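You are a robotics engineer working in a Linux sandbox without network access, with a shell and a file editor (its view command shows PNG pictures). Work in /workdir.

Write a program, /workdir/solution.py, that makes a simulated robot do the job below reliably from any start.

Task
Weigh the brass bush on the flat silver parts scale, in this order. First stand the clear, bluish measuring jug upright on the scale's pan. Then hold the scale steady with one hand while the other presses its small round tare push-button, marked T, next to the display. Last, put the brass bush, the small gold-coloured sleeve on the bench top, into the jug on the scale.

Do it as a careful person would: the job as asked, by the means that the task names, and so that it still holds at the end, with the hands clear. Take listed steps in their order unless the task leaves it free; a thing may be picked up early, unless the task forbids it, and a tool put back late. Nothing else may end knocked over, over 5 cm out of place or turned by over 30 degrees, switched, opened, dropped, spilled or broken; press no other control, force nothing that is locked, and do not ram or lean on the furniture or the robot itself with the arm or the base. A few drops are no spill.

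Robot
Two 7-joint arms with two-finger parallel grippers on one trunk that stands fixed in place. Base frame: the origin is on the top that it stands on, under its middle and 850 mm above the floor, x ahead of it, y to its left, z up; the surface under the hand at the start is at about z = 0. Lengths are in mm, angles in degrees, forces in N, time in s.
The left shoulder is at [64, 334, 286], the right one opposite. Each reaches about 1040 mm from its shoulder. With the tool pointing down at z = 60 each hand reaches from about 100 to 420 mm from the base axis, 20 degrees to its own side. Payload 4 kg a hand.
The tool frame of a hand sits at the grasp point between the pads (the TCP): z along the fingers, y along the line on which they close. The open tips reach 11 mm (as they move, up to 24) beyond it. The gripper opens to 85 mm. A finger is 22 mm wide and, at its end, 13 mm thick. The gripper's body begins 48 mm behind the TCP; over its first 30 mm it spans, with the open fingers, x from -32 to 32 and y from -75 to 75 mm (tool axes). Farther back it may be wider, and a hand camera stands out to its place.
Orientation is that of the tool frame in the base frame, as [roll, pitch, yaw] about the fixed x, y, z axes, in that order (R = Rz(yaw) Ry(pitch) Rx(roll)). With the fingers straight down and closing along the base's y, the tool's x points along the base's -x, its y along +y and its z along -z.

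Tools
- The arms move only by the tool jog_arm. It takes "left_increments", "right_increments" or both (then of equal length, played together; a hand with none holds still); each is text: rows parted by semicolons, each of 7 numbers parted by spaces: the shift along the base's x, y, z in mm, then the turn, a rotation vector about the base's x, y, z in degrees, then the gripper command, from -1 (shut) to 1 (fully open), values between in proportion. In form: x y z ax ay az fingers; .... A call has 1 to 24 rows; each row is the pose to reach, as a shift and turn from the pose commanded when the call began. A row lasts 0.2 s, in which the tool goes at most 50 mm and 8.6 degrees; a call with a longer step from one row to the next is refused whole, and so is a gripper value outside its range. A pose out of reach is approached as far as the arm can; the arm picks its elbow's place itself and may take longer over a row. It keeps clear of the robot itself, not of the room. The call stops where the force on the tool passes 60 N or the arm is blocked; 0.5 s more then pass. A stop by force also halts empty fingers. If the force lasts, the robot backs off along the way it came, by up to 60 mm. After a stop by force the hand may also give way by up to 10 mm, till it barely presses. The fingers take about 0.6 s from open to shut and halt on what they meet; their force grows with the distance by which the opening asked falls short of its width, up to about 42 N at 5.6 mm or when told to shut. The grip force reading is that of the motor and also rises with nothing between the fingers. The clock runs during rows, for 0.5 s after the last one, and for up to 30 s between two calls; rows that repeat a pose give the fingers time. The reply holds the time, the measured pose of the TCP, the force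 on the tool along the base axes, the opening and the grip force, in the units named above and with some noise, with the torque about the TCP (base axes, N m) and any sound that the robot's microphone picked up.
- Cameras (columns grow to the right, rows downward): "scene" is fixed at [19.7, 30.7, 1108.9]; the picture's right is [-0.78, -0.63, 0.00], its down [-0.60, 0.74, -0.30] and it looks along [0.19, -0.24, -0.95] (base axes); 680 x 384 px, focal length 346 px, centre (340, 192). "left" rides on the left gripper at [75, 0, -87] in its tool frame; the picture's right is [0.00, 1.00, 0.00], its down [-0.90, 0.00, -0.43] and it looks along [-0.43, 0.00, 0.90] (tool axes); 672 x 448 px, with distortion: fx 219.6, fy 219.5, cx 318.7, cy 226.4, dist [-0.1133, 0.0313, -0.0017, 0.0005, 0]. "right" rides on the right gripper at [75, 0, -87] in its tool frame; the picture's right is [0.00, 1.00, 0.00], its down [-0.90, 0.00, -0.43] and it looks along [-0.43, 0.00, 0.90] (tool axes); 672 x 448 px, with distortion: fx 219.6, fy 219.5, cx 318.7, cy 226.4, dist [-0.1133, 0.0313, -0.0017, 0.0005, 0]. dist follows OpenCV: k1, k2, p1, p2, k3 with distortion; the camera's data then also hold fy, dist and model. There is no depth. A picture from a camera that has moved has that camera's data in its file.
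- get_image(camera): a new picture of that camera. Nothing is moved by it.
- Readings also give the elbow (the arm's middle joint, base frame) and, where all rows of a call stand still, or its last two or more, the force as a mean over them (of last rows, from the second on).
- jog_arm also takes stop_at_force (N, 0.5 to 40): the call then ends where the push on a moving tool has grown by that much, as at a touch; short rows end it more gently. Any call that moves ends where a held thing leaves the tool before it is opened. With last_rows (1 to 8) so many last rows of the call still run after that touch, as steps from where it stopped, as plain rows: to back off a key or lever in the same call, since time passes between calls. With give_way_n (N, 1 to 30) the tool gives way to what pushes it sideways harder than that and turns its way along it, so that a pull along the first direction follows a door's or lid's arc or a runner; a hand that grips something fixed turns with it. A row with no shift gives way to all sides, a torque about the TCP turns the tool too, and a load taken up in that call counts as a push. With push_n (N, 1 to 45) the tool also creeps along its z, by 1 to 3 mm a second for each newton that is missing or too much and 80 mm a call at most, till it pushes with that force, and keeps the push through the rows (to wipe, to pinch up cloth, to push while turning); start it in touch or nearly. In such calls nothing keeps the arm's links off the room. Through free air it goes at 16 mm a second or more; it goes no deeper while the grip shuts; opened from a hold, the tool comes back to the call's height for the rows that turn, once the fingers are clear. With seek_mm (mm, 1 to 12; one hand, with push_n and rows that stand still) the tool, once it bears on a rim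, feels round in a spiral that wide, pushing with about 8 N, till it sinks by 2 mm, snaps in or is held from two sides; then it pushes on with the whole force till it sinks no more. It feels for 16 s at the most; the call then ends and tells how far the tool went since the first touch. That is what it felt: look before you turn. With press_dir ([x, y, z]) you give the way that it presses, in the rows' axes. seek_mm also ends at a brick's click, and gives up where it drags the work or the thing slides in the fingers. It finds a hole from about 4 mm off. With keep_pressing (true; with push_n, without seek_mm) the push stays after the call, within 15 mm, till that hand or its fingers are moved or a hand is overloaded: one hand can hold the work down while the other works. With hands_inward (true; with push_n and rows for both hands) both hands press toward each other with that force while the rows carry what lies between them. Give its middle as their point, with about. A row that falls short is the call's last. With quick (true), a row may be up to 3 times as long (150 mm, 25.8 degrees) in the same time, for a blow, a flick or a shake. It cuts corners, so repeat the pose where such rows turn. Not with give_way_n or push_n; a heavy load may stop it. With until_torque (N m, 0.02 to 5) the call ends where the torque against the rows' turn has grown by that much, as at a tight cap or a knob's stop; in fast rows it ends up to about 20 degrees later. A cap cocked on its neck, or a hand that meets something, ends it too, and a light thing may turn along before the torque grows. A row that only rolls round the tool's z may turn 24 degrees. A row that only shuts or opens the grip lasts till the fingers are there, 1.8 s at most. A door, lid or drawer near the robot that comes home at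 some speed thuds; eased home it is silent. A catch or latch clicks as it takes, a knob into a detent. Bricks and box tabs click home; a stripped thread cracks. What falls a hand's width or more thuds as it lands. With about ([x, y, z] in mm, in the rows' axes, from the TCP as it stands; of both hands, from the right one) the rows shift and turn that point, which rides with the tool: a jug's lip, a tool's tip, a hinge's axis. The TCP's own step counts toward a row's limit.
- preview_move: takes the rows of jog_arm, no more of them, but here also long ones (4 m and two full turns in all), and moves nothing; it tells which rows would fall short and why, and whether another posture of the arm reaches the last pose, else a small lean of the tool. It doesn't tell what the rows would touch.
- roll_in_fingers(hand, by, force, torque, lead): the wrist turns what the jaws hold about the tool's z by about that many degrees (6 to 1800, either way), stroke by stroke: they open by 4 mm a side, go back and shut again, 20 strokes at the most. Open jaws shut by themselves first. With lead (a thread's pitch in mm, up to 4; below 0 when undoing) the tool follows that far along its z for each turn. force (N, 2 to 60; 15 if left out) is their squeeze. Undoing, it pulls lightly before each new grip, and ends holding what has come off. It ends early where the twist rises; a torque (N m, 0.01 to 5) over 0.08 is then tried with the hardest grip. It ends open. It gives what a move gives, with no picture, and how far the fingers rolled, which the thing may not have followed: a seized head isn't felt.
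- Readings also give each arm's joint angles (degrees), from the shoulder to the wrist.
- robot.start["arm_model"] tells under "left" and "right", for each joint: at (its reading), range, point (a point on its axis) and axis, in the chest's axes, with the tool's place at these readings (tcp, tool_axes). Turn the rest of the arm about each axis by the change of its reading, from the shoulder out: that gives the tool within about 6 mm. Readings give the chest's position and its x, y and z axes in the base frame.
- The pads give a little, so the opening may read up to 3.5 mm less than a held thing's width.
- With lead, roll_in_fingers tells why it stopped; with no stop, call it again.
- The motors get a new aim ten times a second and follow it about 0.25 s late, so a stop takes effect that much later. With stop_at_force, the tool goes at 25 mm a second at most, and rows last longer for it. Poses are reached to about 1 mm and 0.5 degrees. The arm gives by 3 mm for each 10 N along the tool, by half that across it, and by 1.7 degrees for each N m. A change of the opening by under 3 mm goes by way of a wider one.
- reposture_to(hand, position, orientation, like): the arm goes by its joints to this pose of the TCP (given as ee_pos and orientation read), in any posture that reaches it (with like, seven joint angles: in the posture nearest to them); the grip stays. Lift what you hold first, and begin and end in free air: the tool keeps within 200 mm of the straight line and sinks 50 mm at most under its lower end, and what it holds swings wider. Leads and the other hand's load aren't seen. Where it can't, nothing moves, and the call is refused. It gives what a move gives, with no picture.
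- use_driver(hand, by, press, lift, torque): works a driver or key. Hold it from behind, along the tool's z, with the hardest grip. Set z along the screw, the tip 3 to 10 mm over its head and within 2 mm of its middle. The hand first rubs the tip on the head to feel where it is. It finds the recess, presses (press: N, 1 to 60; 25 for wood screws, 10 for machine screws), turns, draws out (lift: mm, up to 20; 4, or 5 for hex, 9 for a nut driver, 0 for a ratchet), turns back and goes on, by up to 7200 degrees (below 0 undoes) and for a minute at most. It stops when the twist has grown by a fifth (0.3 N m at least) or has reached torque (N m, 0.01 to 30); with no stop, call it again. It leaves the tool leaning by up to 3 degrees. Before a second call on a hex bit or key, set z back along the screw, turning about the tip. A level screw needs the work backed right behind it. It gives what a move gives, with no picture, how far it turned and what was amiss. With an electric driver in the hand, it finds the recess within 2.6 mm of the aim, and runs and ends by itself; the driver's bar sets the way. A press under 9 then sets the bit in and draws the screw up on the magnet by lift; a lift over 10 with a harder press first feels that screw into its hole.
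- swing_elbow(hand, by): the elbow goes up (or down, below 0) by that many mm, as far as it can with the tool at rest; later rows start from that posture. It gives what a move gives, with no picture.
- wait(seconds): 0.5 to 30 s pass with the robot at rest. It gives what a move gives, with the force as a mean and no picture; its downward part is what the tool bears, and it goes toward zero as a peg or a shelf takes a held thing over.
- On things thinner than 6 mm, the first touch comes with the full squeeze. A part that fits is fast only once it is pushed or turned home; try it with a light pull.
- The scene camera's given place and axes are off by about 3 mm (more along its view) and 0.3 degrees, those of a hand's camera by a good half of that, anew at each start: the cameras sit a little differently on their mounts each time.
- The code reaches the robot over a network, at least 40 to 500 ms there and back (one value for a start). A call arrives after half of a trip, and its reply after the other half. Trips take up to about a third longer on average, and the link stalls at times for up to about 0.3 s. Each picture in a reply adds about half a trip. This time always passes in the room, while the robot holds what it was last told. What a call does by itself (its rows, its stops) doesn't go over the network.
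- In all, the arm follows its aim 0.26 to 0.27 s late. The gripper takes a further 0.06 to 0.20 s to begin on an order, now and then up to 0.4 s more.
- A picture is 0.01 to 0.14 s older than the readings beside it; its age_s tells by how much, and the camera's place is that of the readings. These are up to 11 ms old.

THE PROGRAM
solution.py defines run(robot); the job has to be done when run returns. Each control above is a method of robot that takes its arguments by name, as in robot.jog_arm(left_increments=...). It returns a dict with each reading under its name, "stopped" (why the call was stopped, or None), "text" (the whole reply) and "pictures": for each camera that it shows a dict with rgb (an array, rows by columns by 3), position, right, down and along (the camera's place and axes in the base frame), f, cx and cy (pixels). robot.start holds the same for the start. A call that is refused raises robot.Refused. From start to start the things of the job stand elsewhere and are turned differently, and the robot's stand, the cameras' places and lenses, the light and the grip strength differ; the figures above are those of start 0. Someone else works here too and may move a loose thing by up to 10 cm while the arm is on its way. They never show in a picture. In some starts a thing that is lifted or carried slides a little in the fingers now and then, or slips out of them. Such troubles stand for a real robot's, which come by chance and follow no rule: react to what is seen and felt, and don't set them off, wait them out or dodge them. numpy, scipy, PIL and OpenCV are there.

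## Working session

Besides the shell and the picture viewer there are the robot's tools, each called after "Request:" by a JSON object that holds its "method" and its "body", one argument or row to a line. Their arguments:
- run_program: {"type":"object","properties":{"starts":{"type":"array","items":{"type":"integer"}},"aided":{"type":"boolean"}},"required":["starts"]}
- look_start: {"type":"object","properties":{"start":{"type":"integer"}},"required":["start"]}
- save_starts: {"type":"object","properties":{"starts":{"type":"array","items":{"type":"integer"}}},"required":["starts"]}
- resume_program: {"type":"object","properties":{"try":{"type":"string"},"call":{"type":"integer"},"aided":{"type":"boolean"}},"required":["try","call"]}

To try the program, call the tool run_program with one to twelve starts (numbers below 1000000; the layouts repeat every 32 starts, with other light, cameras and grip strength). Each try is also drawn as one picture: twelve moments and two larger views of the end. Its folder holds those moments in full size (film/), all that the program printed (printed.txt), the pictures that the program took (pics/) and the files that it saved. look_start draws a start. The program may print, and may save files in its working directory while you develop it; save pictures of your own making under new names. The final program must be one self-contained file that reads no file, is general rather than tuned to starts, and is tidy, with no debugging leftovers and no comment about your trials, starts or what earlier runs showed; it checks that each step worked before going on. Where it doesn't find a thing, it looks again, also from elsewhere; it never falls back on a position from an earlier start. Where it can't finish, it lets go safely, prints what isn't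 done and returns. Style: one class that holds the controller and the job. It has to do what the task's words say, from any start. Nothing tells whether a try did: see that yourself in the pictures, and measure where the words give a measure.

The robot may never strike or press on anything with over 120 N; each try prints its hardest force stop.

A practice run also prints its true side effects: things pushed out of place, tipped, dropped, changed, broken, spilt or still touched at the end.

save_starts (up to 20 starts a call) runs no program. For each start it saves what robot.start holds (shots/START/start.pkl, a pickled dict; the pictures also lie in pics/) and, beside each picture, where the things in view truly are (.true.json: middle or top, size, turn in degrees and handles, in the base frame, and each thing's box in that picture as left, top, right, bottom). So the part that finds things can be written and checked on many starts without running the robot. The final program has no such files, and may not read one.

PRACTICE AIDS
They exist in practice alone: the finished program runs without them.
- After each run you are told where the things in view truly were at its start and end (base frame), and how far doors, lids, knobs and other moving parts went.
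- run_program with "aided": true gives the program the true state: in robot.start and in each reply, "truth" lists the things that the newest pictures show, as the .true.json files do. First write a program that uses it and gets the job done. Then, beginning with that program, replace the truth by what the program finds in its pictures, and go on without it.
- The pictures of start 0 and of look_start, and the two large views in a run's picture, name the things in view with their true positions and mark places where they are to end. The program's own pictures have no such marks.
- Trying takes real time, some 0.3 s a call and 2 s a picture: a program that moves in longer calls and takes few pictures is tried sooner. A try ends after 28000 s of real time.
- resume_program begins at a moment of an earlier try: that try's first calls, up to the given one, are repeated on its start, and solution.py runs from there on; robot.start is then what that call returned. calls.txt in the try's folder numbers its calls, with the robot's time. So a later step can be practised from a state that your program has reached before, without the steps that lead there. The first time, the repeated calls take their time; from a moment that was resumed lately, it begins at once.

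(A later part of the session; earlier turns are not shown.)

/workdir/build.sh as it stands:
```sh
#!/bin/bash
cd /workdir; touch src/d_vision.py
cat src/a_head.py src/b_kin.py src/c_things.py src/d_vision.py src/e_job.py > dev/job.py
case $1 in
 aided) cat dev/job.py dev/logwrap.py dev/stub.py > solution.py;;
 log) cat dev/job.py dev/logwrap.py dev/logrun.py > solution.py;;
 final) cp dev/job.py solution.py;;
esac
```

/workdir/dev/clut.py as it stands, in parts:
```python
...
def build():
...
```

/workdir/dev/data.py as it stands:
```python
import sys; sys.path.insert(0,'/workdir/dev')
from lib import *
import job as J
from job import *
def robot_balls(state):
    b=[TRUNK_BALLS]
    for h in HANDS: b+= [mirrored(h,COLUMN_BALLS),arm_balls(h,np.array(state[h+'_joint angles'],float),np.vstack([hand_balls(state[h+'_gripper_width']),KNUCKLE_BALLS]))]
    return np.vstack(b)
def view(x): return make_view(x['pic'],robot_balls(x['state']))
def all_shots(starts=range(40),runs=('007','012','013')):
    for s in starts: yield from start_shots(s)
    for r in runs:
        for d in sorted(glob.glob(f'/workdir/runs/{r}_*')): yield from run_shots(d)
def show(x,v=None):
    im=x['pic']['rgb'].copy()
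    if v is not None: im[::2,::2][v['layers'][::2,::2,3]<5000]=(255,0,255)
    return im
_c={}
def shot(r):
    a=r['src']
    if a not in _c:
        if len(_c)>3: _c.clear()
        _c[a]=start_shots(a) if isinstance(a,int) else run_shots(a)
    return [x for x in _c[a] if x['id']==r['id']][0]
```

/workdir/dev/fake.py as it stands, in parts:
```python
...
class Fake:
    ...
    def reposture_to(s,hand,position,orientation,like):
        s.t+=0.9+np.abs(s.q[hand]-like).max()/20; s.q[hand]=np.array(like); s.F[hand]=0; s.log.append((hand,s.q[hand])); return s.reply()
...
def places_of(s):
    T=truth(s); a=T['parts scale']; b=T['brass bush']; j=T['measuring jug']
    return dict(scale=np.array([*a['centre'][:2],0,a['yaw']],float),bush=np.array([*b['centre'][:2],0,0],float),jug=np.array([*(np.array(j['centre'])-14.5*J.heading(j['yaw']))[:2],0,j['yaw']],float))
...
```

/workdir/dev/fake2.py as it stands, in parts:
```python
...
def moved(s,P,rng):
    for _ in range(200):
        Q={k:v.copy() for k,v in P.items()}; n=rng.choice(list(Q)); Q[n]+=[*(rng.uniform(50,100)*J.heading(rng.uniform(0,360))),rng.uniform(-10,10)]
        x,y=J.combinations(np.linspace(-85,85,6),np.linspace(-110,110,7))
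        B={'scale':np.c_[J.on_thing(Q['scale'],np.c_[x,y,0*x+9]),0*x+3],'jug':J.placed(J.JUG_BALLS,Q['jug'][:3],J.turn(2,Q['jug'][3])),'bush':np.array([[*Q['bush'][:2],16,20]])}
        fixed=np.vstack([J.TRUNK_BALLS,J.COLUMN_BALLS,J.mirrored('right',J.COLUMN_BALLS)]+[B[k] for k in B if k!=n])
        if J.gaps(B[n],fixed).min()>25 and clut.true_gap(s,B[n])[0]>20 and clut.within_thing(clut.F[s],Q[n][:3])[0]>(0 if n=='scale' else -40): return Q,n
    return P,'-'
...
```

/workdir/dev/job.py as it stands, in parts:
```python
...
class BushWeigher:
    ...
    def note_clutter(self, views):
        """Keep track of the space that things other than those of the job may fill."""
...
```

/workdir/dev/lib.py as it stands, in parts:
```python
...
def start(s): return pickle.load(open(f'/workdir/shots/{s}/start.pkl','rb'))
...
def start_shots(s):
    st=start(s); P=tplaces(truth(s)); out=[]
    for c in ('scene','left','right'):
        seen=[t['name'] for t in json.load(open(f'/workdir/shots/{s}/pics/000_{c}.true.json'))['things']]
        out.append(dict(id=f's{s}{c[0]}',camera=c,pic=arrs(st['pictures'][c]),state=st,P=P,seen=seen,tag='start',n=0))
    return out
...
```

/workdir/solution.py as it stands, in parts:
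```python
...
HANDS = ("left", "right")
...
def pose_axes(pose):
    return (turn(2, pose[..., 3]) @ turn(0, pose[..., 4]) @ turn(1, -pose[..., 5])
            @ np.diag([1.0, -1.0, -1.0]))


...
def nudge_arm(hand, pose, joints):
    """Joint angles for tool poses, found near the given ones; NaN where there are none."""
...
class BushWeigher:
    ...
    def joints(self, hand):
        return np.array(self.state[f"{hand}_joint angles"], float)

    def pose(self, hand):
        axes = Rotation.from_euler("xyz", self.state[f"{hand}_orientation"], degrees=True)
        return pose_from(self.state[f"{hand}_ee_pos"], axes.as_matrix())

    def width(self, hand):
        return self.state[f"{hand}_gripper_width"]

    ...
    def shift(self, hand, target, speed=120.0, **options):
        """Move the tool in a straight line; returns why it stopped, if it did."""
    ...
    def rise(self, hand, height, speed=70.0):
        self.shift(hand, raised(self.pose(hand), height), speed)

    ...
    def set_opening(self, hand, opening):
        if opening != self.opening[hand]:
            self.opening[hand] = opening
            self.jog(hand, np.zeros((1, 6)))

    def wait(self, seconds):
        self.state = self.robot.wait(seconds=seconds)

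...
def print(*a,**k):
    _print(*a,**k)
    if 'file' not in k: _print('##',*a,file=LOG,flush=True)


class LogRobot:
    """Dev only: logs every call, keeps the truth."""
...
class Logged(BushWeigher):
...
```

Request:
{"method": "run_program", "body": {
  "starts": [2049,2054],
  "aided": true
}}

```text
start 2049: the program ran to its end; ended at 65 s after 29 calls; force stops 0; side effects: none; picture: runs/037_start2049/film.png
truly, at the start (base frame, mm): measuring jug middle [254.0, -61.0, 73.0], turned 111.0 degrees; parts scale pan top [220.0, -611.0, 18.0], turned 103.0 degrees; parts scale middle [237.0, -607.0, 9.0], turned 103.0 degrees; parts scale tare button middle [309.0, -534.0, 19.0], slid to -0.0 (shut 0.0, open 2.0); brass bush middle [51.0, -711.0, 16.0], turned 96.0 degrees; jug top [259.0, -75.0, 4.0], turned 111.0 degrees
truly, at the end (base frame, mm): measuring jug middle [207.0, -606.0, 91.0], turned 164.0 degrees; parts scale pan top [220.0, -611.0, 18.0], turned 103.0 degrees; parts scale middle [237.0, -607.0, 9.0], turned 103.0 degrees; parts scale tare button middle [309.0, -534.0, 19.0], slid to -0.0 (shut 0.0, open 2.0); brass bush middle [51.0, -711.0, 16.0], turned 96.0 degrees; jug top [221.0, -610.0, 22.0], turned 164.0 degrees
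truly, parts that move: parts scale tare button slides from 0 (shut) to 2 (open) mm: -0 at the start, -0 to -0 on the way, -0 at the end; right bench drawer slides from 0 (shut) to 380 (open) mm: 0 at the start, 0 to 0 on the way, 0 at the end; left bench drawer slides from 0 (shut) to 380 (open) mm: 0 at the start, 0 to 0 on the way, 0 at the end
Not done: standing the jug on the scale, taring the scale, putting the bush into the jug.

start 2054: the program ran to its end; ended at 57 s after 28 calls; force stops 0; side effects: none; picture: runs/037_start2054/film.png
truly, at the start (base frame, mm): measuring jug middle [179.0, 86.0, 73.0], turned -132.0 degrees; parts scale pan top [262.0, 347.0, 18.0], turned -83.0 degrees; parts scale middle [244.0, 345.0, 9.0], turned -83.0 degrees; parts scale tare button middle [165.0, 280.0, 19.0], slid to -0.0 (shut 0.0, open 2.0); brass bush middle [75.0, 593.0, 16.0], turned -1.0 degrees; jug top [189.0, 97.0, 4.0], turned -132.0 degrees; steel parts dish middle [460.0, 130.0, 21.0], turned -90.0 degrees; washer middle [510.0, 0.0, 1.0], turned -90.0 degrees; washer middle [521.0, -34.0, 1.0], turned -90.0 degrees; washer middle [510.0, -68.0, 1.0], turned -90.0 degrees; lid middle [670.0, -220.0, 210.0], turned -90.0 degrees; spray degreaser trigger middle [658.0, 364.0, 225.0], turned to -0.0 degrees (shut 0.0, open 20.0); washer middle [622.0, 127.0, 15.0], turned 128.0 degrees; sponge middle [535.0, -230.0, 16.0]; nut middle [615.0, 158.0, 18.0], turned -121.0 degrees; nut middle [650.0, 113.0, 18.0], turned 139.0 degrees
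truly, at the end (base frame, mm): measuring jug middle [266.0, 361.0, 91.0], turned 68.0 degrees; parts scale pan top [262.0, 347.0, 18.0], turned -83.0 degrees; parts scale middle [244.0, 345.0, 9.0], turned -83.0 degrees; parts scale tare button middle [165.0, 280.0, 19.0], slid to -0.0 (shut 0.0, open 2.0); brass bush middle [75.0, 593.0, 16.0], turned -1.0 degrees; jug top [261.0, 347.0, 22.0], turned 68.0 degrees; spray degreaser trigger middle [658.0, 364.0, 225.0], turned to -0.0 degrees (shut 0.0, open 20.0); inspection card middle [430.0, 550.0, 1.0], turned -90.0 degrees; rubber stamp middle [530.0, 350.0, 39.0], turned -90.0 degrees; microfibre cloth middle [342.0, -292.0, 3.0]; aluminium slug middle [550.0, -350.0, 30.0], turned -90.0 degrees; ten millimetre gauge block middle [540.0, 461.0, 5.0], turned -83.0 degrees; twenty millimetre gauge block middle [540.0, 509.0, 5.0], turned -87.0 degrees; aluminium slug middle [586.0, -405.0, 30.0], turned -90.0 degrees; lid middle [670.0, -220.0, 210.0], turned -90.0 degrees; thirty millimetre gauge block middle [540.0, 557.0, 5.0], turned -91.0 degrees
truly, parts that move: parts scale tare button slides from 0 (shut) to 2 (open) mm: -0 at the start, -0 to -0 on the way, -0 at the end; spray degreaser trigger turns from 0 (shut) to 20 (open) degrees: -0 at the start, -0 to -0 on the way, -0 at the end
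Not done: standing the jug on the scale, taring the scale, putting the bush into the jug.
```

```bash
cd /workdir && head -24 runs/037_start2049/log.txt | cut -c1-200; for r in 034_start1047 035_start1072 013_start16; do echo == $r; grep -n -B8 -A12 "jug slipped" runs/$r/log.txt | cut -c1-230 | head -40; done
```

```text
1 pic scene
2 pic left
3 pic right
   spot ['scale', 'jug', 'bush'] ['scene', 'left', 'right'] True {'scale': [236, -608, 0, 103], 'jug': [258, -78, 0, 111], 'bush': [54, -705, 0, 0]} lost []
4 t9 jog r [352 -495 418] q [-13 2 18 84 -1 94 -149] F [1 0 0] w 48.5  
5 t12 rep l [502 249 388] q [13 18 6 69 -4 92 138] dq=0 F [0 0 0] w 85.3  
6 t15 rep l [345 462 397] q [-14 0 12 90 0 90 138] dq=11 F [1 0 0] w 85.3  
7 t18 rep r [314 -86 317] q [40 8 0 96 -3 79 -139] dq=0 F [0 -1 0] w 48.5  
8 t20 rep r [314 -86 206] q [40 15 0 110 -4 58 -138] dq=0 F [0 0 0] w 48.5  
9 pic right
   spot ['jug'] ['right'] True {'jug': [260, -77, 0, 111]} lost []
10 t24 jog r [316 -85 186] q [40 17 0 111 -4 55 -137] F [0 1 0] w 48.5  
11 pic right
   spot ['jug'] ['right'] True {'jug': [260, -76, 0, 111]} lost []
12 t28 jog r [316 -85 133] q [40 22 0 116 -4 45 -136] F [0 -1 0] w 48.5  
13 pic right
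   spot ['jug'] ['right'] True {'jug': [260, -76, 0, 111]} lost []
14 t32 jog r [316 -85 133] q [40 22 0 116 -4 45 -137] F [0 0 -1] w 4.2  
15 t33 jog r [316 -86 184] q [41 17 0 112 -4 54 -137] F [0 1 -2] w 4.2  
      truth measuring jug [255.0, -64.0, 124.0] 112.0 0
16 t37 rep r [302 -209 184] q [24 8 -1 124 -2 52 -111] dq=0 F [0 0 -2] w 4.2  
      truth measuring jug [237.0, -201.0, 124.0] 125.0 0
17 t40 rep r [289 -331 185] q [8 3 7 130 1 52 -75] dq=8 F [0 0 -1] w 4.2  
      truth measuring jug [223.0, -338.0, 125.0] 138.0 0
== 034_start1047
13-11 t22 jog l [38 -149 184] q [92 27 -1 95 1 54 87] F [0 -1 0] w 48.3  
14-12 pic left
15-   spot ['jug'] ['left'] True {'jug': [37, -205, 0, 0]} lost []
16-13 t26 jog l [37 -148 134] q [92 31 -2 100 2 45 86] F [0 0 0] w 48.3  
17-14 pic left
18-   spot ['jug'] ['left'] True {'jug': [39, -206, 0, 0]} lost []
19-15 t28 jog l [37 -148 134] q [92 31 -2 99 2 45 86] F [0 -1 0] w 5.2  
20-16 t30 jog l [36 -147 186] q [91 27 -3 96 2 53 86] F [0 -1 -1] w 0.0  
21:## Setback: the jug slipped out of the left hand.
22-17 t30 jog l [36 -147 186] q [91 27 -3 96 2 54 86] F [1 0 0] w 0.0 STOP stopped in row 1 (left hand): the held thing left the tool; the commanded pose is now the  
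23-18 t31 jog l [36 -147 207] q [91 25 -3 94 2 57 86] F [0 -1 0] w 0.0  
24-19 pic scene
25-20 pic left
26-21 pic right
27-   spot ['scale', 'jug', 'bush'] ['scene', 'left', 'right'] True {'scale': [235, -12, 0, 281], 'jug': [36, -205, 0, 0], 'bush': [167, 302, 0, 0]} lost []
28-22 t36 jog l [36 -147 207] q [91 25 -3 94 2 57 86] F [0 1 1] w 47.7  
29-23 t38 rep r [345 -462 397] q [1 -1 25 91 0 90 143] dq=25 F [0 0 0] w 85.2  
30-24 t39 rep l [36 -148 207] q [91 25 -3 93 2 57 86] dq=3 F [0 1 0] w 47.7  
31-25 pic left
32-   spot ['jug'] ['left'] True {'jug': [36, -206, 0, 0]} lost []
33-26 t41 jog l [37 -149 185] q [90 27 -3 95 2 54 85] F [0 0 0] w 47.7  
== 035_start1072
15-12 t23 jog r [168 -620 134] q [-64 17 3 124 3 42 -43] F [0 0 0] w 48.2  
16-13 pic right
17-   spot ['jug'] ['right'] True {'jug': [115, -601, 0, 75]} lost []
18-14 t25 jog r [169 -620 134] q [-65 17 3 124 3 42 -43] F [0 0 1] w 5.3  
19-15 t27 jog r [168 -621 187] q [-64 12 3 119 3 53 -43] F [1 -1 0] w 8.2  
20-      truth measuring jug [141.0, -600.0, 84.0] 79.0 21
21-16 t30 rep r [226 -485 186] q [-46 2 -6 130 3 52 -68] dq=8 F [0 1 0] w 0.3  
22-      truth measuring jug [176.0, -489.0, 73.0] 81.0 0
23:## Setback: the jug slipped out of the right hand.
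24-17 t30 jog r [226 -486 186] q [-46 2 -6 130 2 52 -68] F [0 0 1] w 0.3 STOP stopped in row 1 (right hand): the held thing left the tool; the commanded pose is now the 
25-18 t32 jog r [226 -486 205] q [-46 0 -5 128 2 56 -67] F [0 0 1] w 0.3  
26-19 pic scene
27-20 pic left
28-21 pic right
29-   spot ['scale', 'jug', 'bush'] ['scene', 'left', 'right'] True {'scale': [198, -57, 0, 316], 'jug': [173, -503, 0, 78], 'bush': [166, 294, 0, 0]} lost []
30-22 t37 jog r [226 -486 205] q [-46 0 -5 128 2 56 -67] F [0 0 0] w 48.1  
31-23 t39 rep l [345 462 397] q [-11 0 14 90 0 90 135] dq=13 F [0 0 0] w 85.1  
32-24 t40 rep r [215 -541 207] q [-52 5 2 122 1 57 -79] dq=1 F [-1 0 0] w 48.1  
33-25 pic right
34-   spot ['jug'] ['right'] True {'jug': [173, -502, 0, 78]} lost []
35-26 t43 jog r [216 -540 185] q [-51 7 2 125 1 52 -79] F [0 0 1] w 48.1  
== 013_start16
18-14 t17 jog r [112 -648 138] q [-76 18 2 122 5 43 -34] F [0 0 0] w 48.6  
19-15 pic right
20-16 t19 jog r [112 -648 138] q [-76 18 2 122 5 43 -34] F [0 0 0] w 4.9  
21-17 t20 jog r [112 -649 192] q [-76 12 2 117 4 54 -32] F [1 1 0] w 4.9  
22-      truth measuring jug [60.0, -620.0, 105.0] 73.0 2
23-18 pic right
24-19 t24 rep r [205 -548 192] q [-53 6 1 125 3 53 -55] dq=1 F [0 1 0] w 0.0 STOP stopped (right hand): the held thing left the tool; the commanded pose is now the measured 
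25-      truth measuring jug [129.0, -564.0, 73.0] 74.0 0
26:## Setback: the jug slipped out of the right hand.
27-20 t24 jog r [205 -547 192] q [-53 6 1 125 3 53 -55] F [0 0 0] w 0.0 STOP stopped in row 1 (right hand): the held thing left the tool; the commanded pose is now the 
28-21 pic scene
29-22 pic scene
30-23 t26 jog r [205 -548 192] q [-53 6 1 125 3 53 -55] F [0 0 0] w 48.0  
31-24 t28 rep r [180 -594 205] q [-58 7 5 120 3 56 -45] dq=5 F [0 0 0] w 48.0  
32-25 pic right
33-26 pic scene
34-27 t30 jog r [182 -593 185] q [-58 9 5 122 3 52 -46] F [1 0 0] w 48.0  
35-28 t32 jog r [179 -595 139] q [-61 15 3 126 4 42 -46] F [0 0 0] w 48.0  
36-29 pic right
37-30 t34 jog r [179 -594 139] q [-61 15 2 126 4 42 -45] F [0 1 1] w 5.3  
38-31 t36 jog r [180 -594 190] q [-60 9 3 121 3 53 -45] F [0 0 0] w 0.0  
39:## Setback: the jug slipped out of the right hand.
40-32 t36 jog r [179 -593 190] q [-60 9 3 121 3 53 -45] F [0 0 1] w 0.0 STOP stopped in row 1 (right hand): the held thing left the tool; the commanded pose is now the 
41-33 pic scene
42-34 pic scene
43-35 t38 jog r [180 -594 190] q [-60 9 3 121 3 53 -45] F [0 1 1] w 48.8  
44-36 t39 rep r [181 -594 205] q [-60 7 3 120 3 56 -44] dq=3 F [0 0 0] w 48.8  
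45-37 pic right
46-38 pic scene
47-39 t41 jog r [180 -594 184] q [-60 9 3 122 3 52 -44] F [1 0 0] w 48.8  
48-40 t44 jog r [182 -594 139] q [-59 15 4 126 4 42 -45] F [0 0 1] w 48.8  
49-41 pic right
50-42 t45 jog r [181 -594 139] q [-59 15 4 126 4 42 -45] F [0 1 0] w 5.3  
51-43 t47 jog r [182 -594 192] q [-58 8 4 121 3 53 -45] F [0 1 -1] w 5.3  
```

```bash
cd /workdir && cat > dev/exp6.py <<'EOF'

def run(robot):
    r=LogRobot(robot); w=Logged(r)
    w.opening['right']=0.0
    print({k:v for k,v in robot.start.items() if k.startswith('right_') or k in('t','heard','text')})
    r.get_image(camera='right'); r.get_image(camera='scene')
    for k in range(6):
        w.shift('right',w.pose('right')+[-2,-20,0,0,0,0],speed=100)
        print(w.width('right'),w.state['right_wrist_torque'],w.state['right_contact_force'],r.T['measuring jug'])
        r.get_image(camera='right')
EOF
./build.sh log && cat dev/exp6.py >> solution.py
```

```text
(no output)
```

Request:
{"method": "resume_program", "body": {
  "try": "036_start2049",
  "call": 15,
  "aided": true
}}

```text
start 2049: the program ran to its end; ended at 44 s after 14 calls; force stops 0; side effects: none; picture: runs/038_start2049/film.png
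truly, at the start (base frame, mm): measuring jug middle [254.0, -61.0, 73.0], turned 111.0 degrees; parts scale pan top [220.0, -611.0, 18.0], turned 103.0 degrees; parts scale middle [237.0, -607.0, 9.0], turned 103.0 degrees; parts scale tare button middle [309.0, -534.0, 19.0], slid to -0.0 (shut 0.0, open 2.0); brass bush middle [51.0, -711.0, 16.0], turned 96.0 degrees; jug top [259.0, -75.0, 4.0], turned 111.0 degrees
truly, at the end (base frame, mm): measuring jug middle [263.0, -89.0, 73.0], turned 100.0 degrees; parts scale pan top [220.0, -611.0, 18.0], turned 103.0 degrees; parts scale middle [237.0, -607.0, 9.0], turned 103.0 degrees; parts scale tare button middle [309.0, -534.0, 19.0], slid to -0.0 (shut 0.0, open 2.0); brass bush middle [51.0, -711.0, 16.0], turned 96.0 degrees; jug top [266.0, -103.0, 4.0], turned 100.0 degrees; right bench drawer middle [235.0, 70.0, -124.0], slid to 0.0 (shut 0.0, open 380.0)
truly, parts that move: parts scale tare button slides from 0 (shut) to 2 (open) mm: -0 at the start, -0 to -0 on the way, -0 at the end; right bench drawer slides from 0 (shut) to 380 (open) mm: 0 at the start, 0 to 0 on the way, 0 at the end
{'text': "t: 31.5\nleft_ee_pos: [345.2, 462.1, 397.3]\nleft_orientation: [-180.0, 0.2, -113.0]\nleft_contact_force: [-0.2, 0.4, -1.2]\nleft_wrist_torque: [0.01, 0.03, -0.01]\nleft_gripper_width: 85.3\nleft_grip_force: 0.1\nleft_joint angles: [-13.3, -0.5, 11.6, 90.5, 0.2, 89.8, 137.9]\nleft_elbow: [57.0, 335.2, 709.4]\nright_ee_pos: [316.4, -85.9, 184.7]\nright_orientation: [175.9, 0.1, -99.0]\nright_contact_force: [0.6, 0.4, -1.7]\nright_wrist_torque: [-0.05, -0.08, -0.02]\nright_gripper_width: 4.0\nright_grip_force: 41.6\nright_joint angles: [40.6, 16.7, -0.1, 111.7, -3.9, 54.3, -137.2]\nright_elbow: [157.6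, -256.0, 688.0]\nright joints allow a turn about the tool's z of: [50.0, -360.0]\nchest position: [-0.1, -0.0, 286.0]\nchest axes: [[1.0, 0.0, 0.0], [0.0, 1.0, 0.0], [0.0, 0.0, 1.0]]", 't': 31.5, 'right_ee_pos': [316.4, -85.9, 184.7], 'right_orientation': [175.9, 0.1, -99.0], 'right_contact_force': [0.6, 0.4, -1.7], 'right_wrist_torque': [-0.05, -0.08, -0.02], 'right_gripper_width': 4.0, 'right_grip_force': 41.6, 'right_joint angles': [40.6, 16.7, -0.1, 111.7, -3.9, 54.3, -137.2], 'right_elbow': [157.6, -256.0, 688.0]}
4.0 [-0.01, -0.13, 0.02] [0.1, 0.9, -1.8] {'name': 'measuring jug', 'centre': [253.0, -84.0, 124.0], 'size': [173.0, 120.0, 145.0], 'yaw': 113.0, 'tilt': 0, 'foot_top_z': [52.0, 197.0], 'handles': [[222.0, -9.0, 132.0]]}
0.0 [0.01, -0.03, -0.01] [-0.1, 0.6, -0.5] {'name': 'measuring jug', 'centre': [292.0, -100.0, 89.0], 'size': [173.0, 120.0, 145.0], 'yaw': 99.0, 'tilt': 24, 'foot_top_z': [-17.0, 195.0], 'handles': [[283.0, -23.0, 113.0]]}
0.0 [0.0, 0.0, 0.01] [-0.3, 1.1, -0.2] {'name': 'measuring jug', 'centre': [263.0, -89.0, 73.0], 'size': [173.0, 120.0, 145.0], 'yaw': 100.0, 'tilt': 0, 'foot_top_z': [0.0, 145.0], 'handles': [[249.0, -10.0, 80.0]]}
0.0 [0.0, -0.01, 0.03] [0.4, -0.2, 0.7] {'name': 'measuring jug', 'centre': [263.0, -89.0, 73.0], 'size': [173.0, 120.0, 145.0], 'yaw': 100.0, 'tilt': 0, 'foot_top_z': [0.0, 145.0], 'handles': [[249.0, -10.0, 80.0]]}
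0.0 [0.01, 0.02, 0.0] [0.3, -0.2, 0.1] {'name': 'measuring jug', 'centre': [263.0, -89.0, 73.0], 'size': [173.0, 120.0, 145.0], 'yaw': 100.0, 'tilt': 0, 'foot_top_z': [0.0, 145.0], 'handles': [[249.0, -10.0, 80.0]]}
0.0 [-0.01, -0.02, 0.03] [0.3, -0.5, -0.2] {'name': 'measuring jug', 'centre': [263.0, -89.0, 73.0], 'size': [173.0, 120.0, 145.0], 'yaw': 100.0, 'tilt': 0, 'foot_top_z': [0.0, 145.0], 'handles': [[249.0, -10.0, 80.0]]}
```

```bash
cd /workdir && cat > dev/exp7.py <<'EOF'

def run(robot):
    r=LogRobot(robot); w=Logged(r)
    h=min(HANDS,key=lambda h:w.pose(h)[2]); w.opening[h]=48.0
    def rep(tag):
        t=r.T['measuring jug']; s=w.state
        print(tag,'t',s['t'],[round(v) for v in s[h+'_ee_pos']],'w',w.width(h),'Fz',s[h+'_contact_force'],'M',s[h+'_wrist_torque'],'| jug',[round(v) for v in t['centre']],t['yaw'],t['tilt'],str(s['stopped'])[:50],s.get('heard') or '')
    r.get_image(camera=h)
    p=w.pose(h); p[:3]+=DEEPER*pose_axes(p)[:,2]
    w.shift(h,p,speed=25,stop_at_force=5); rep('down')
    w.set_opening(h,0.0); rep('shut'); r.get_image(camera=h)
    w.rise(h,LIFT); rep('up'); r.get_image(camera=h)
    for k in range(STEPS):
        p=w.pose(h)+STEP
        w.state=r.reposture_to(hand=h,position=p[:3].tolist(),orientation=Rotation.from_matrix(pose_axes(p)).as_euler('xyz',degrees=True).tolist(),like=nudge_arm(h,p,w.joints(h)).tolist())
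        r.get_image(camera=h); rep('go')
        if w.width(h)<1.5: break
    w.wait(1.5); r.get_image(camera=h); rep('end')
EOF
cat > mk7.sh <<'EOF'
./build.sh log && { echo "DEEPER=$1;LIFT=$2;STEP=np.array([$3,0,$4,0,0.]);STEPS=$5"; cat dev/exp7.py; } >> solution.py
EOF
chmod +x mk7.sh; ./mk7.sh 22 38 -14,-123 13 3
```

```text
(no output)
```

Request:
{"method": "resume_program", "body": {
  "try": "036_start2049",
  "call": 13,
  "aided": true
}}

```text
start 2049: the program ran to its end; ended at 48 s after 14 calls; force stops 0; side effects: jug is still touched; picture: runs/039_start2049/film.png
truly, at the start (base frame, mm): measuring jug middle [254.0, -61.0, 73.0], turned 111.0 degrees; parts scale pan top [220.0, -611.0, 18.0], turned 103.0 degrees; parts scale middle [237.0, -607.0, 9.0], turned 103.0 degrees; parts scale tare button middle [309.0, -534.0, 19.0], slid to -0.0 (shut 0.0, open 2.0); brass bush middle [51.0, -711.0, 16.0], turned 96.0 degrees; jug top [259.0, -75.0, 4.0], turned 111.0 degrees
truly, at the end (base frame, mm): measuring jug middle [207.0, -470.0, 76.0], turned 158.0 degrees; parts scale pan top [220.0, -611.0, 18.0], turned 103.0 degrees; parts scale middle [237.0, -607.0, 9.0], turned 103.0 degrees; parts scale tare button middle [309.0, -535.0, 19.0], slid to -0.0 (shut 0.0, open 2.0); brass bush middle [51.0, -711.0, 16.0], turned 96.0 degrees; jug top [219.0, -471.0, 7.0], turned 158.0 degrees; inspection card middle [-80.0, -600.0, 1.0], turned 90.0 degrees
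truly, parts that move: parts scale tare button slides from 0 (shut) to 2 (open) mm: -0 at the start, -0 to -0 on the way, -0 at the end; right bench drawer slides from 0 (shut) to 380 (open) mm: 0 at the start, 0 to 0 on the way, 0 at the end
down t 30.0 [315, -86, 112] w 48.4 Fz [0.0, 0.9, -0.3] M [0.01, -0.04, 0.02] | jug [254, -61, 73] 111.0 0 None 
shut t 31.8 [315, -86, 112] w 3.6 Fz [0.2, -0.5, -1.0] M [-0.03, -0.07, -0.03] | jug [254, -64, 73] 114.0 0 None 
up t 34.0 [315, -85, 150] w 3.6 Fz [0.2, -0.2, -1.4] M [-0.02, -0.08, -0.01] | jug [255, -63, 111] 114.0 0 None 
go t 37.1 [302, -208, 151] w 4.4 Fz [0.8, 1.3, 3.6] M [-0.02, 0.05, -0.02] | jug [233, -196, 76] 132.0 3 None 
9 MOVED measuring jug [233.0, -196.0, 76.0] [218.0, -334.0, 76.0] 13.0
go t 40.7 [287, -330, 151] w 4.4 Fz [-0.9, 0.2, -0.6] M [0.03, 0.0, -0.06] | jug [218, -334, 76] 145.0 3 None 
11 MOVED measuring jug [218.0, -334.0, 76.0] [207.0, -470.0, 76.0] 13.0
go t 44.5 [273, -452, 152] w 4.4 Fz [0.2, 3.3, 1.8] M [0.28, -0.02, -0.13] | jug [207, -470, 76] 158.0 4 None 
end t 47.6 [273, -452, 152] w 4.4 Fz [0.2, 3.9, 3.0] M [0.22, 0.06, -0.09] | jug [207, -470, 76] 158.0 4 None
```

```bash
cd /workdir && cp -r src src_v4 && cat dev/fake2.py; echo -----; cat dev/fake.py | head -90
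```

```text
"""planner test: true clearance to clutter, optional person moves"""
from fake import *
import clut
from multiprocessing import Pool
mode=sys.argv[1]; N=int(sys.argv[2]) if len(sys.argv)>2 else 0
def moved(s,P,rng):
    for _ in range(200):
        Q={k:v.copy() for k,v in P.items()}; n=rng.choice(list(Q)); Q[n]+=[*(rng.uniform(50,100)*J.heading(rng.uniform(0,360))),rng.uniform(-10,10)]
        x,y=J.combinations(np.linspace(-85,85,6),np.linspace(-110,110,7))
        B={'scale':np.c_[J.on_thing(Q['scale'],np.c_[x,y,0*x+9]),0*x+3],'jug':J.placed(J.JUG_BALLS,Q['jug'][:3],J.turn(2,Q['jug'][3])),'bush':np.array([[*Q['bush'][:2],16,20]])}
        fixed=np.vstack([J.TRUNK_BALLS,J.COLUMN_BALLS,J.mirrored('right',J.COLUMN_BALLS)]+[B[k] for k in B if k!=n])
        if J.gaps(B[n],fixed).min()>25 and clut.true_gap(s,B[n])[0]>20 and clut.within_thing(clut.F[s],Q[n][:3])[0]>(0 if n=='scale' else -40): return Q,n
    return P,'-'
class Rec(Off):
    def follow(s,hand,corners):
        path=J.joint_path([s.joints(hand),s.joints(hand),*corners]); s.chk(hand,path,'go'); super().follow(hand,corners)
    def jog(s,hand,rows,**k):
        r=super().jog(hand,rows,**k); s.chk(hand,s.joints(hand)[None],'jog'); return r
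    def chk(s,hand,path,tag):
        g=clut.true_gap(s.layout,J.arm_balls(hand,path,s.tool(hand))); s.worst=min(s.worst,(round(g[0]),g[1],tag,s.steps_done,s.load[hand] is not None))
def one(a):
    s,k=a; d=start(s); P=places_of(s); n='-'
    if k: P,n=moved(s,P,np.random.default_rng(s*100+k))
    r=Fake({h:d[h+'_joint angles'] for h in J.HANDS},P); o=Rec(r); o.layout=s; o.worst=(999,); o.views=[view(x) for x in start_shots(s)] if mode=='v' else None
    if k and o.views:
        o.places=places_of(s); o.lost=set(); o.note_clutter(o.views); o.notes=[]
    out=io.StringIO()
    with contextlib.redirect_stdout(out): o.run()
    return s,k,n,o.worst,out.getvalue().replace('\n',' '),o.notes,r.t
if __name__=='__main__':
    R=Pool(2).map(one,[(s,k) for s in range(32) for k in (range(1,N+1) if N else [0])],1)
    print('gaps',sorted(r[3][0] for r in R)[:40],'rear',sum(any('REAR' in n for n in r[5]) for r in R),'of',len(R))
    for r in R:
        if r[3][0]<20 or r[4]!='Done. ': print(*r[:4],r[4][:170],' | '.join(r[5])[:200])
-----
"""Offline kinematic stand-in for the robot, to test the planner."""
import sys,time,io,contextlib; sys.path.insert(0,'/workdir/dev')
from lib import *
import job as J
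from data import view
from scipy.spatial.transform import Rotation
class Refused(Exception): pass
class Fake:
    Refused=Refused
    def __init__(s,q,places):
        s.q={h:np.array(q[h],float) for h in J.HANDS}; s.w={h:85. for h in J.HANDS}; s.P={k:v.copy() for k,v in places.items()}; s.held={}; s.F={h:0 for h in J.HANDS}; s.t=0; s.log=[]; s.start=s.reply()
    def reply(s,stopped=None,**kw):
        r=dict(stopped=stopped,t=s.t,**kw)
        for h in J.HANDS:
            p,R=J.tool_frame(h,s.q[h]); r[h+'_ee_pos']=p; r[h+'_orientation']=Rotation.from_matrix(R).as_euler('xyz',degrees=True); r[h+'_joint angles']=s.q[h].copy(); r[h+'_gripper_width']=s.w[h]; r[h+'_contact_force']=[0,0,s.F[h]]
            if h in s.held:
                n,o,Ro=s.held[h]; s.P[n]=np.append(p+R@o,J.bearing((R@Ro)[:,0]))
        return r
    def wait(s,seconds): s.t+=seconds; return s.reply()
    def reposture_to(s,hand,position,orientation,like):
        s.t+=0.9+np.abs(s.q[hand]-like).max()/20; s.q[hand]=np.array(like); s.F[hand]=0; s.log.append((hand,s.q[hand])); return s.reply()
    def jog_arm(s,**kw):
        h='left' if 'left_increments' in kw else 'right'
        rows=np.array([[float(v) for v in r.split()] for r in kw[h+'_increments'].split(';')]); s.t+=0.7+0.2*len(rows)
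        assert np.linalg.norm(np.diff(np.vstack([np.zeros(7),rows])[:,:3],axis=0),axis=1).max()<=50 and len(rows)<=24
        p,R=J.tool_frame(h,s.q[h]); stopped=None; extra={}
        if 'push_n' in kw: s.F[h]=kw['push_n']
        elif np.abs(rows[:,:6]).max()>0: s.F[h]=0
        for r in rows:
            pose=J.pose_from(p+r[:3],Rotation.from_rotvec(r[3:6],degrees=True).as_matrix()@R)
            if 'stop_at_force' in kw:
                tip=J.hand_balls(0)[-5]; low=(pose[:3]+J.pose_axes(pose)@[-11*np.sign(pose[5]),0,24])[2]
                if h in s.held and s.held[h][0]=='jug' and pose[2]<133+(18 if J.apart(s.P['jug'],s.P['scale'])<80 else 0): stopped='touch'; break
                if s.w[h]<1 and low<18: stopped='touch'; extra={'heard':'click'}; break
            q=J.nudge_arm(h,pose,s.q[h])
            if not J.joint_room(q)>0: break
            s.q[h]=q
        s.reply()
        want=(rows[-1,6]+1)*42.5; p,R=J.tool_frame(h,s.q[h])
        if h in s.held:
            if want>s.w[h]:
                n=s.held.pop(h)[0]; s.w[h]=want; s.P[n][2]=18 if J.apart(s.P[n],s.P['scale'])<80 else 0
        else:
            s.w[h]=want
            if want<1 and np.abs(rows[:,:6]).max()==0:
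                for n,w,ok in (('jug',5,abs(J.apart(p,s.P['jug'])-57)<5 and abs(p[2]-s.P['jug'][2]-133)<8),('bush',29,J.apart(p,s.P['bush'])<5 and p[2]<60)):
                    if ok: s.w[h]=w; s.held[h]=(n,R.T@(s.P[n][:3]-p),R.T@J.turn(2,s.P[n][3]))
        s.log.append((h,s.q[h]))
        return s.reply(stopped,**extra)
class Off(J.BushWeigher):
    views=None
    def spot(s,names,cams):
        for n in names:
            if not any(v[0]==n for v in s.robot.held.values()): s.places[n]=s.robot.P[n].copy(); s.lost.discard(n)
        if s.clutter_distance is None:
            s.notes=[]; s.clutter_distance=np.full(J.CELLS.shape[:3],300.)
            if s.views: s.note_clutter(s.views)
        return True
    def display_is_zero(s): return True
    def note(s,tag,hand,touch=None):
        q=s.joints(hand); g=s.clearance(hand,s.arm(hand),s.arm(s.other(hand)),touch); s.notes.append(f"{tag}:{hand[0]} {s.pose(hand)[5]:.0f},{J.joint_room(q):.0f},{g:.0f}")
    def low_route(s,h,g):
        r=super().low_route(h,g); s.lr.append(r[0]); return r
    def carry(s,*a):
        s.lr=[]; r=super().carry(*a); s.notes.append('c%.0f'%min(s.lr)); return r
    def forget_load(s,hand):
        s.note('put',hand,('jug',62)); super().forget_load(hand)
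    def pick_up(s,name,plan,*a,**k):
        super().pick_up(name,plan,*a,**k); s.note(name,plan[0])
    def hold_scale(s,hand,pose): super().hold_scale(hand,pose); s.note('hold' if J.within_thing(s.places['scale'],pose[:3])[1]<0 else 'REAR',hand)
    def press_button(s,hand,pose): super().press_button(hand,pose); s.note('press',hand)
def places_of(s):
    T=truth(s); a=T['parts scale']; b=T['brass bush']; j=T['measuring jug']
    return dict(scale=np.array([*a['centre'][:2],0,a['yaw']],float),bush=np.array([*b['centre'][:2],0,0],float),jug=np.array([*(np.array(j['centre'])-14.5*J.heading(j['yaw']))[:2],0,j['yaw']],float))
def trial(tag,q,P,quiet=False,views=None):
    r=Fake(q,P); t=time.process_time(); o=Off(r); o.views=views; out=io.StringIO()
    with contextlib.redirect_stdout(out): o.run()
    txt=out.getvalue().replace('\n',' ')
    if not quiet or txt!='Done. ': print(tag,f'cpu{time.process_time()-t:.0f} t{r.t:.0f} n{len(r.log)}',' | '.join(o.notes),txt[:160],flush=True)
    return r,txt
if __name__=='__main__':
    for s in (eval(sys.argv[1]) if len(sys.argv)>1 else range(32)):
        d=start(s); trial(s,{h:d[h+'_joint angles'] for h in J.HANDS},places_of(s),views=[view(x) for x in start_shots(s)] if len(sys.argv)>2 else None)
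```

```bash
cd /workdir && ls runs/039_start2049/pics | head -30; python3 -c "
import cv2,numpy as np,glob
f=sorted(glob.glob('runs/039_start2049/pics/*_right.png'))[-7:]
ims=[cv2.imread(n) for n in (f[1],f[2],f[3],f[-1])]
cv2.imwrite('dev/a.png',np.vstack([np.hstack(ims[:2]),np.hstack(ims[2:4])]))
"
```

```text
018_right.json
018_right.png
019_right.json
019_right.png
022_right.json
022_right.png
025_right.json
025_right.png
027_right.json
027_right.png
030_right.json
030_right.png
032_right.json
032_right.png
035_right.json
035_right.png
```

View /workdir/dev/a.png

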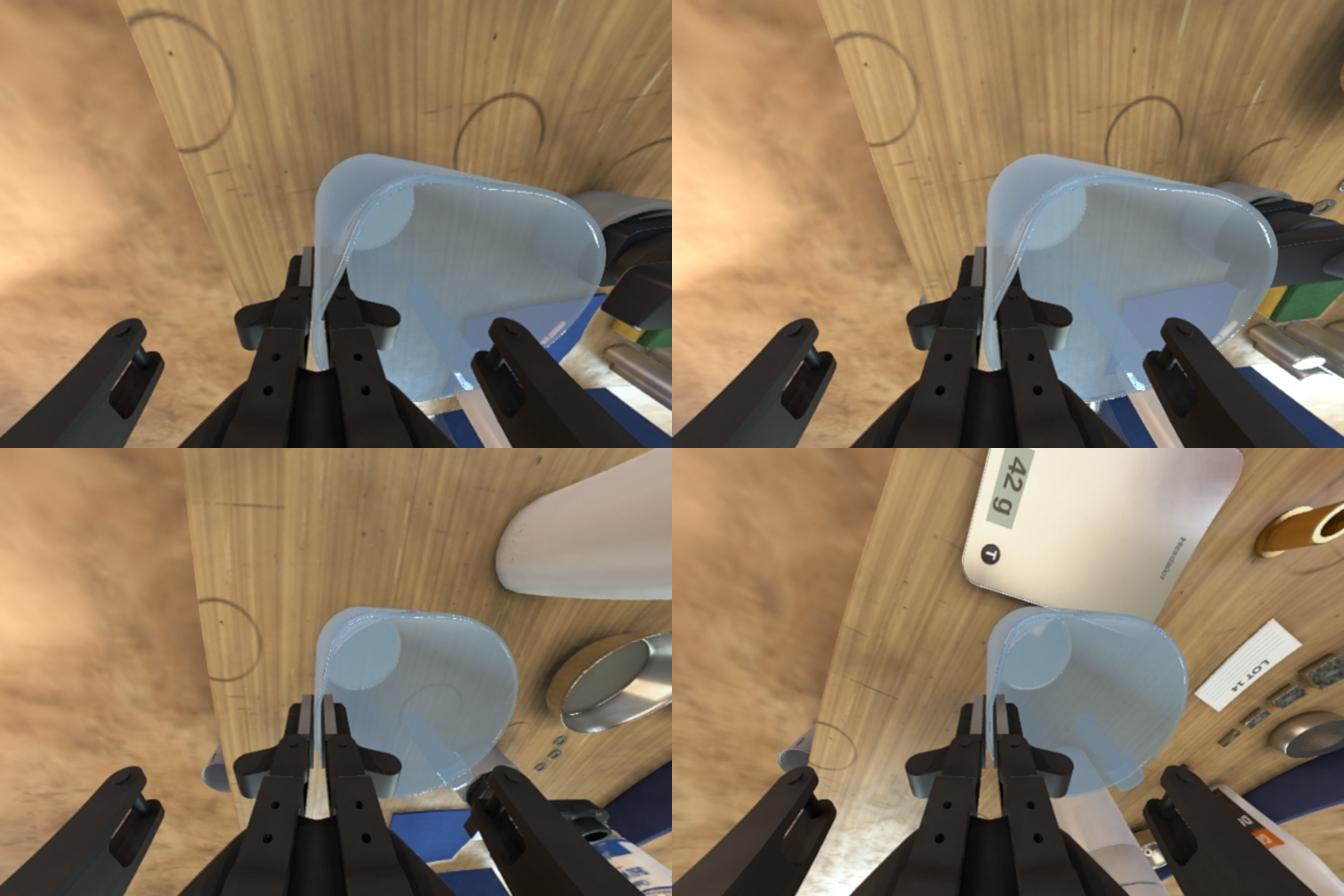

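```bash
cd /workdir/dev && export OMP_NUM_THREADS=1 OPENBLAS_NUM_THREADS=1 && cat > fake3.py <<'EOF'
"""jug step only: leans, carry cost, clearances"""
from fake2 import *
class JugOnly(Rec):
    def tare(s): s.tared=True
    def put_bush_in_jug(s): s.robot.P['bush']=s.robot.P['jug'].copy()
def one(a):
    s,k=a; d=start(s); P=places_of(s); n='-'
    if k: P,n=moved(s,P,np.random.default_rng(s*100+k))
    r=Fake({h:d[h+'_joint angles'] for h in J.HANDS},P); o=JugOnly(r); o.layout=s; o.worst=(999,); o.views=[view(x) for x in start_shots(s)]
    if k:
        o.places=places_of(s); o.lost=set(); o.note_clutter(o.views); o.notes=[]
    out=io.StringIO()
    with contextlib.redirect_stdout(out): o.run()
    return s,k,n,o.worst,out.getvalue().replace('\n',' '),o.notes,r.t
if __name__=='__main__':
    R=Pool(2).map(one,[(s,k) for s in range(32) for k in range(N+1)],1)
    import collections
    print('gaps',sorted(r[3][0] for r in R)[:20])
    print('leans',sorted(collections.Counter(abs(int(r[5][0].split()[1].split(',')[0])) for r in R if r[5]).items()))
    print('carry',sorted(float(n[1:]) for r in R for n in r[5] if n[0]=='c')[-25:])
    for r in R:
        if r[3][0]<15 or r[4]!='Done. ' or any(n[0]=='c' and float(n[1:])>70 for n in r[5]): print(*r[:4],r[4][:170],' | '.join(r[5])[:200])
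EOF
cd .. && ./build.sh final && cd dev && time python3 fake3.py v 3
```

```text
gaps [29, 29, 42, 45, 45, 45, 47, 48, 48, 48, 48, 53, 54, 54, 56, 56, 56, 57, 57, 59]
leans [(0, 120), (14, 7), (28, 1)]
carry [18.0, 18.0, 18.0, 18.0, 18.0, 18.0, 18.0, 19.0, 19.0, 19.0, 19.0, 19.0, 21.0, 22.0, 22.0, 22.0, 22.0, 23.0, 23.0, 24.0, 24.0, 24.0, 26.0, 28.0, 37.0]
20 3 jug (116, 'steel parts dish', 'go', 0, True) Setback: the arms have no free way. Done.  jug:r -28,17,55 | c19 | put:r -28,25,136
real	3m5.772s
user	5m55.992s
sys	0m4.868s
```

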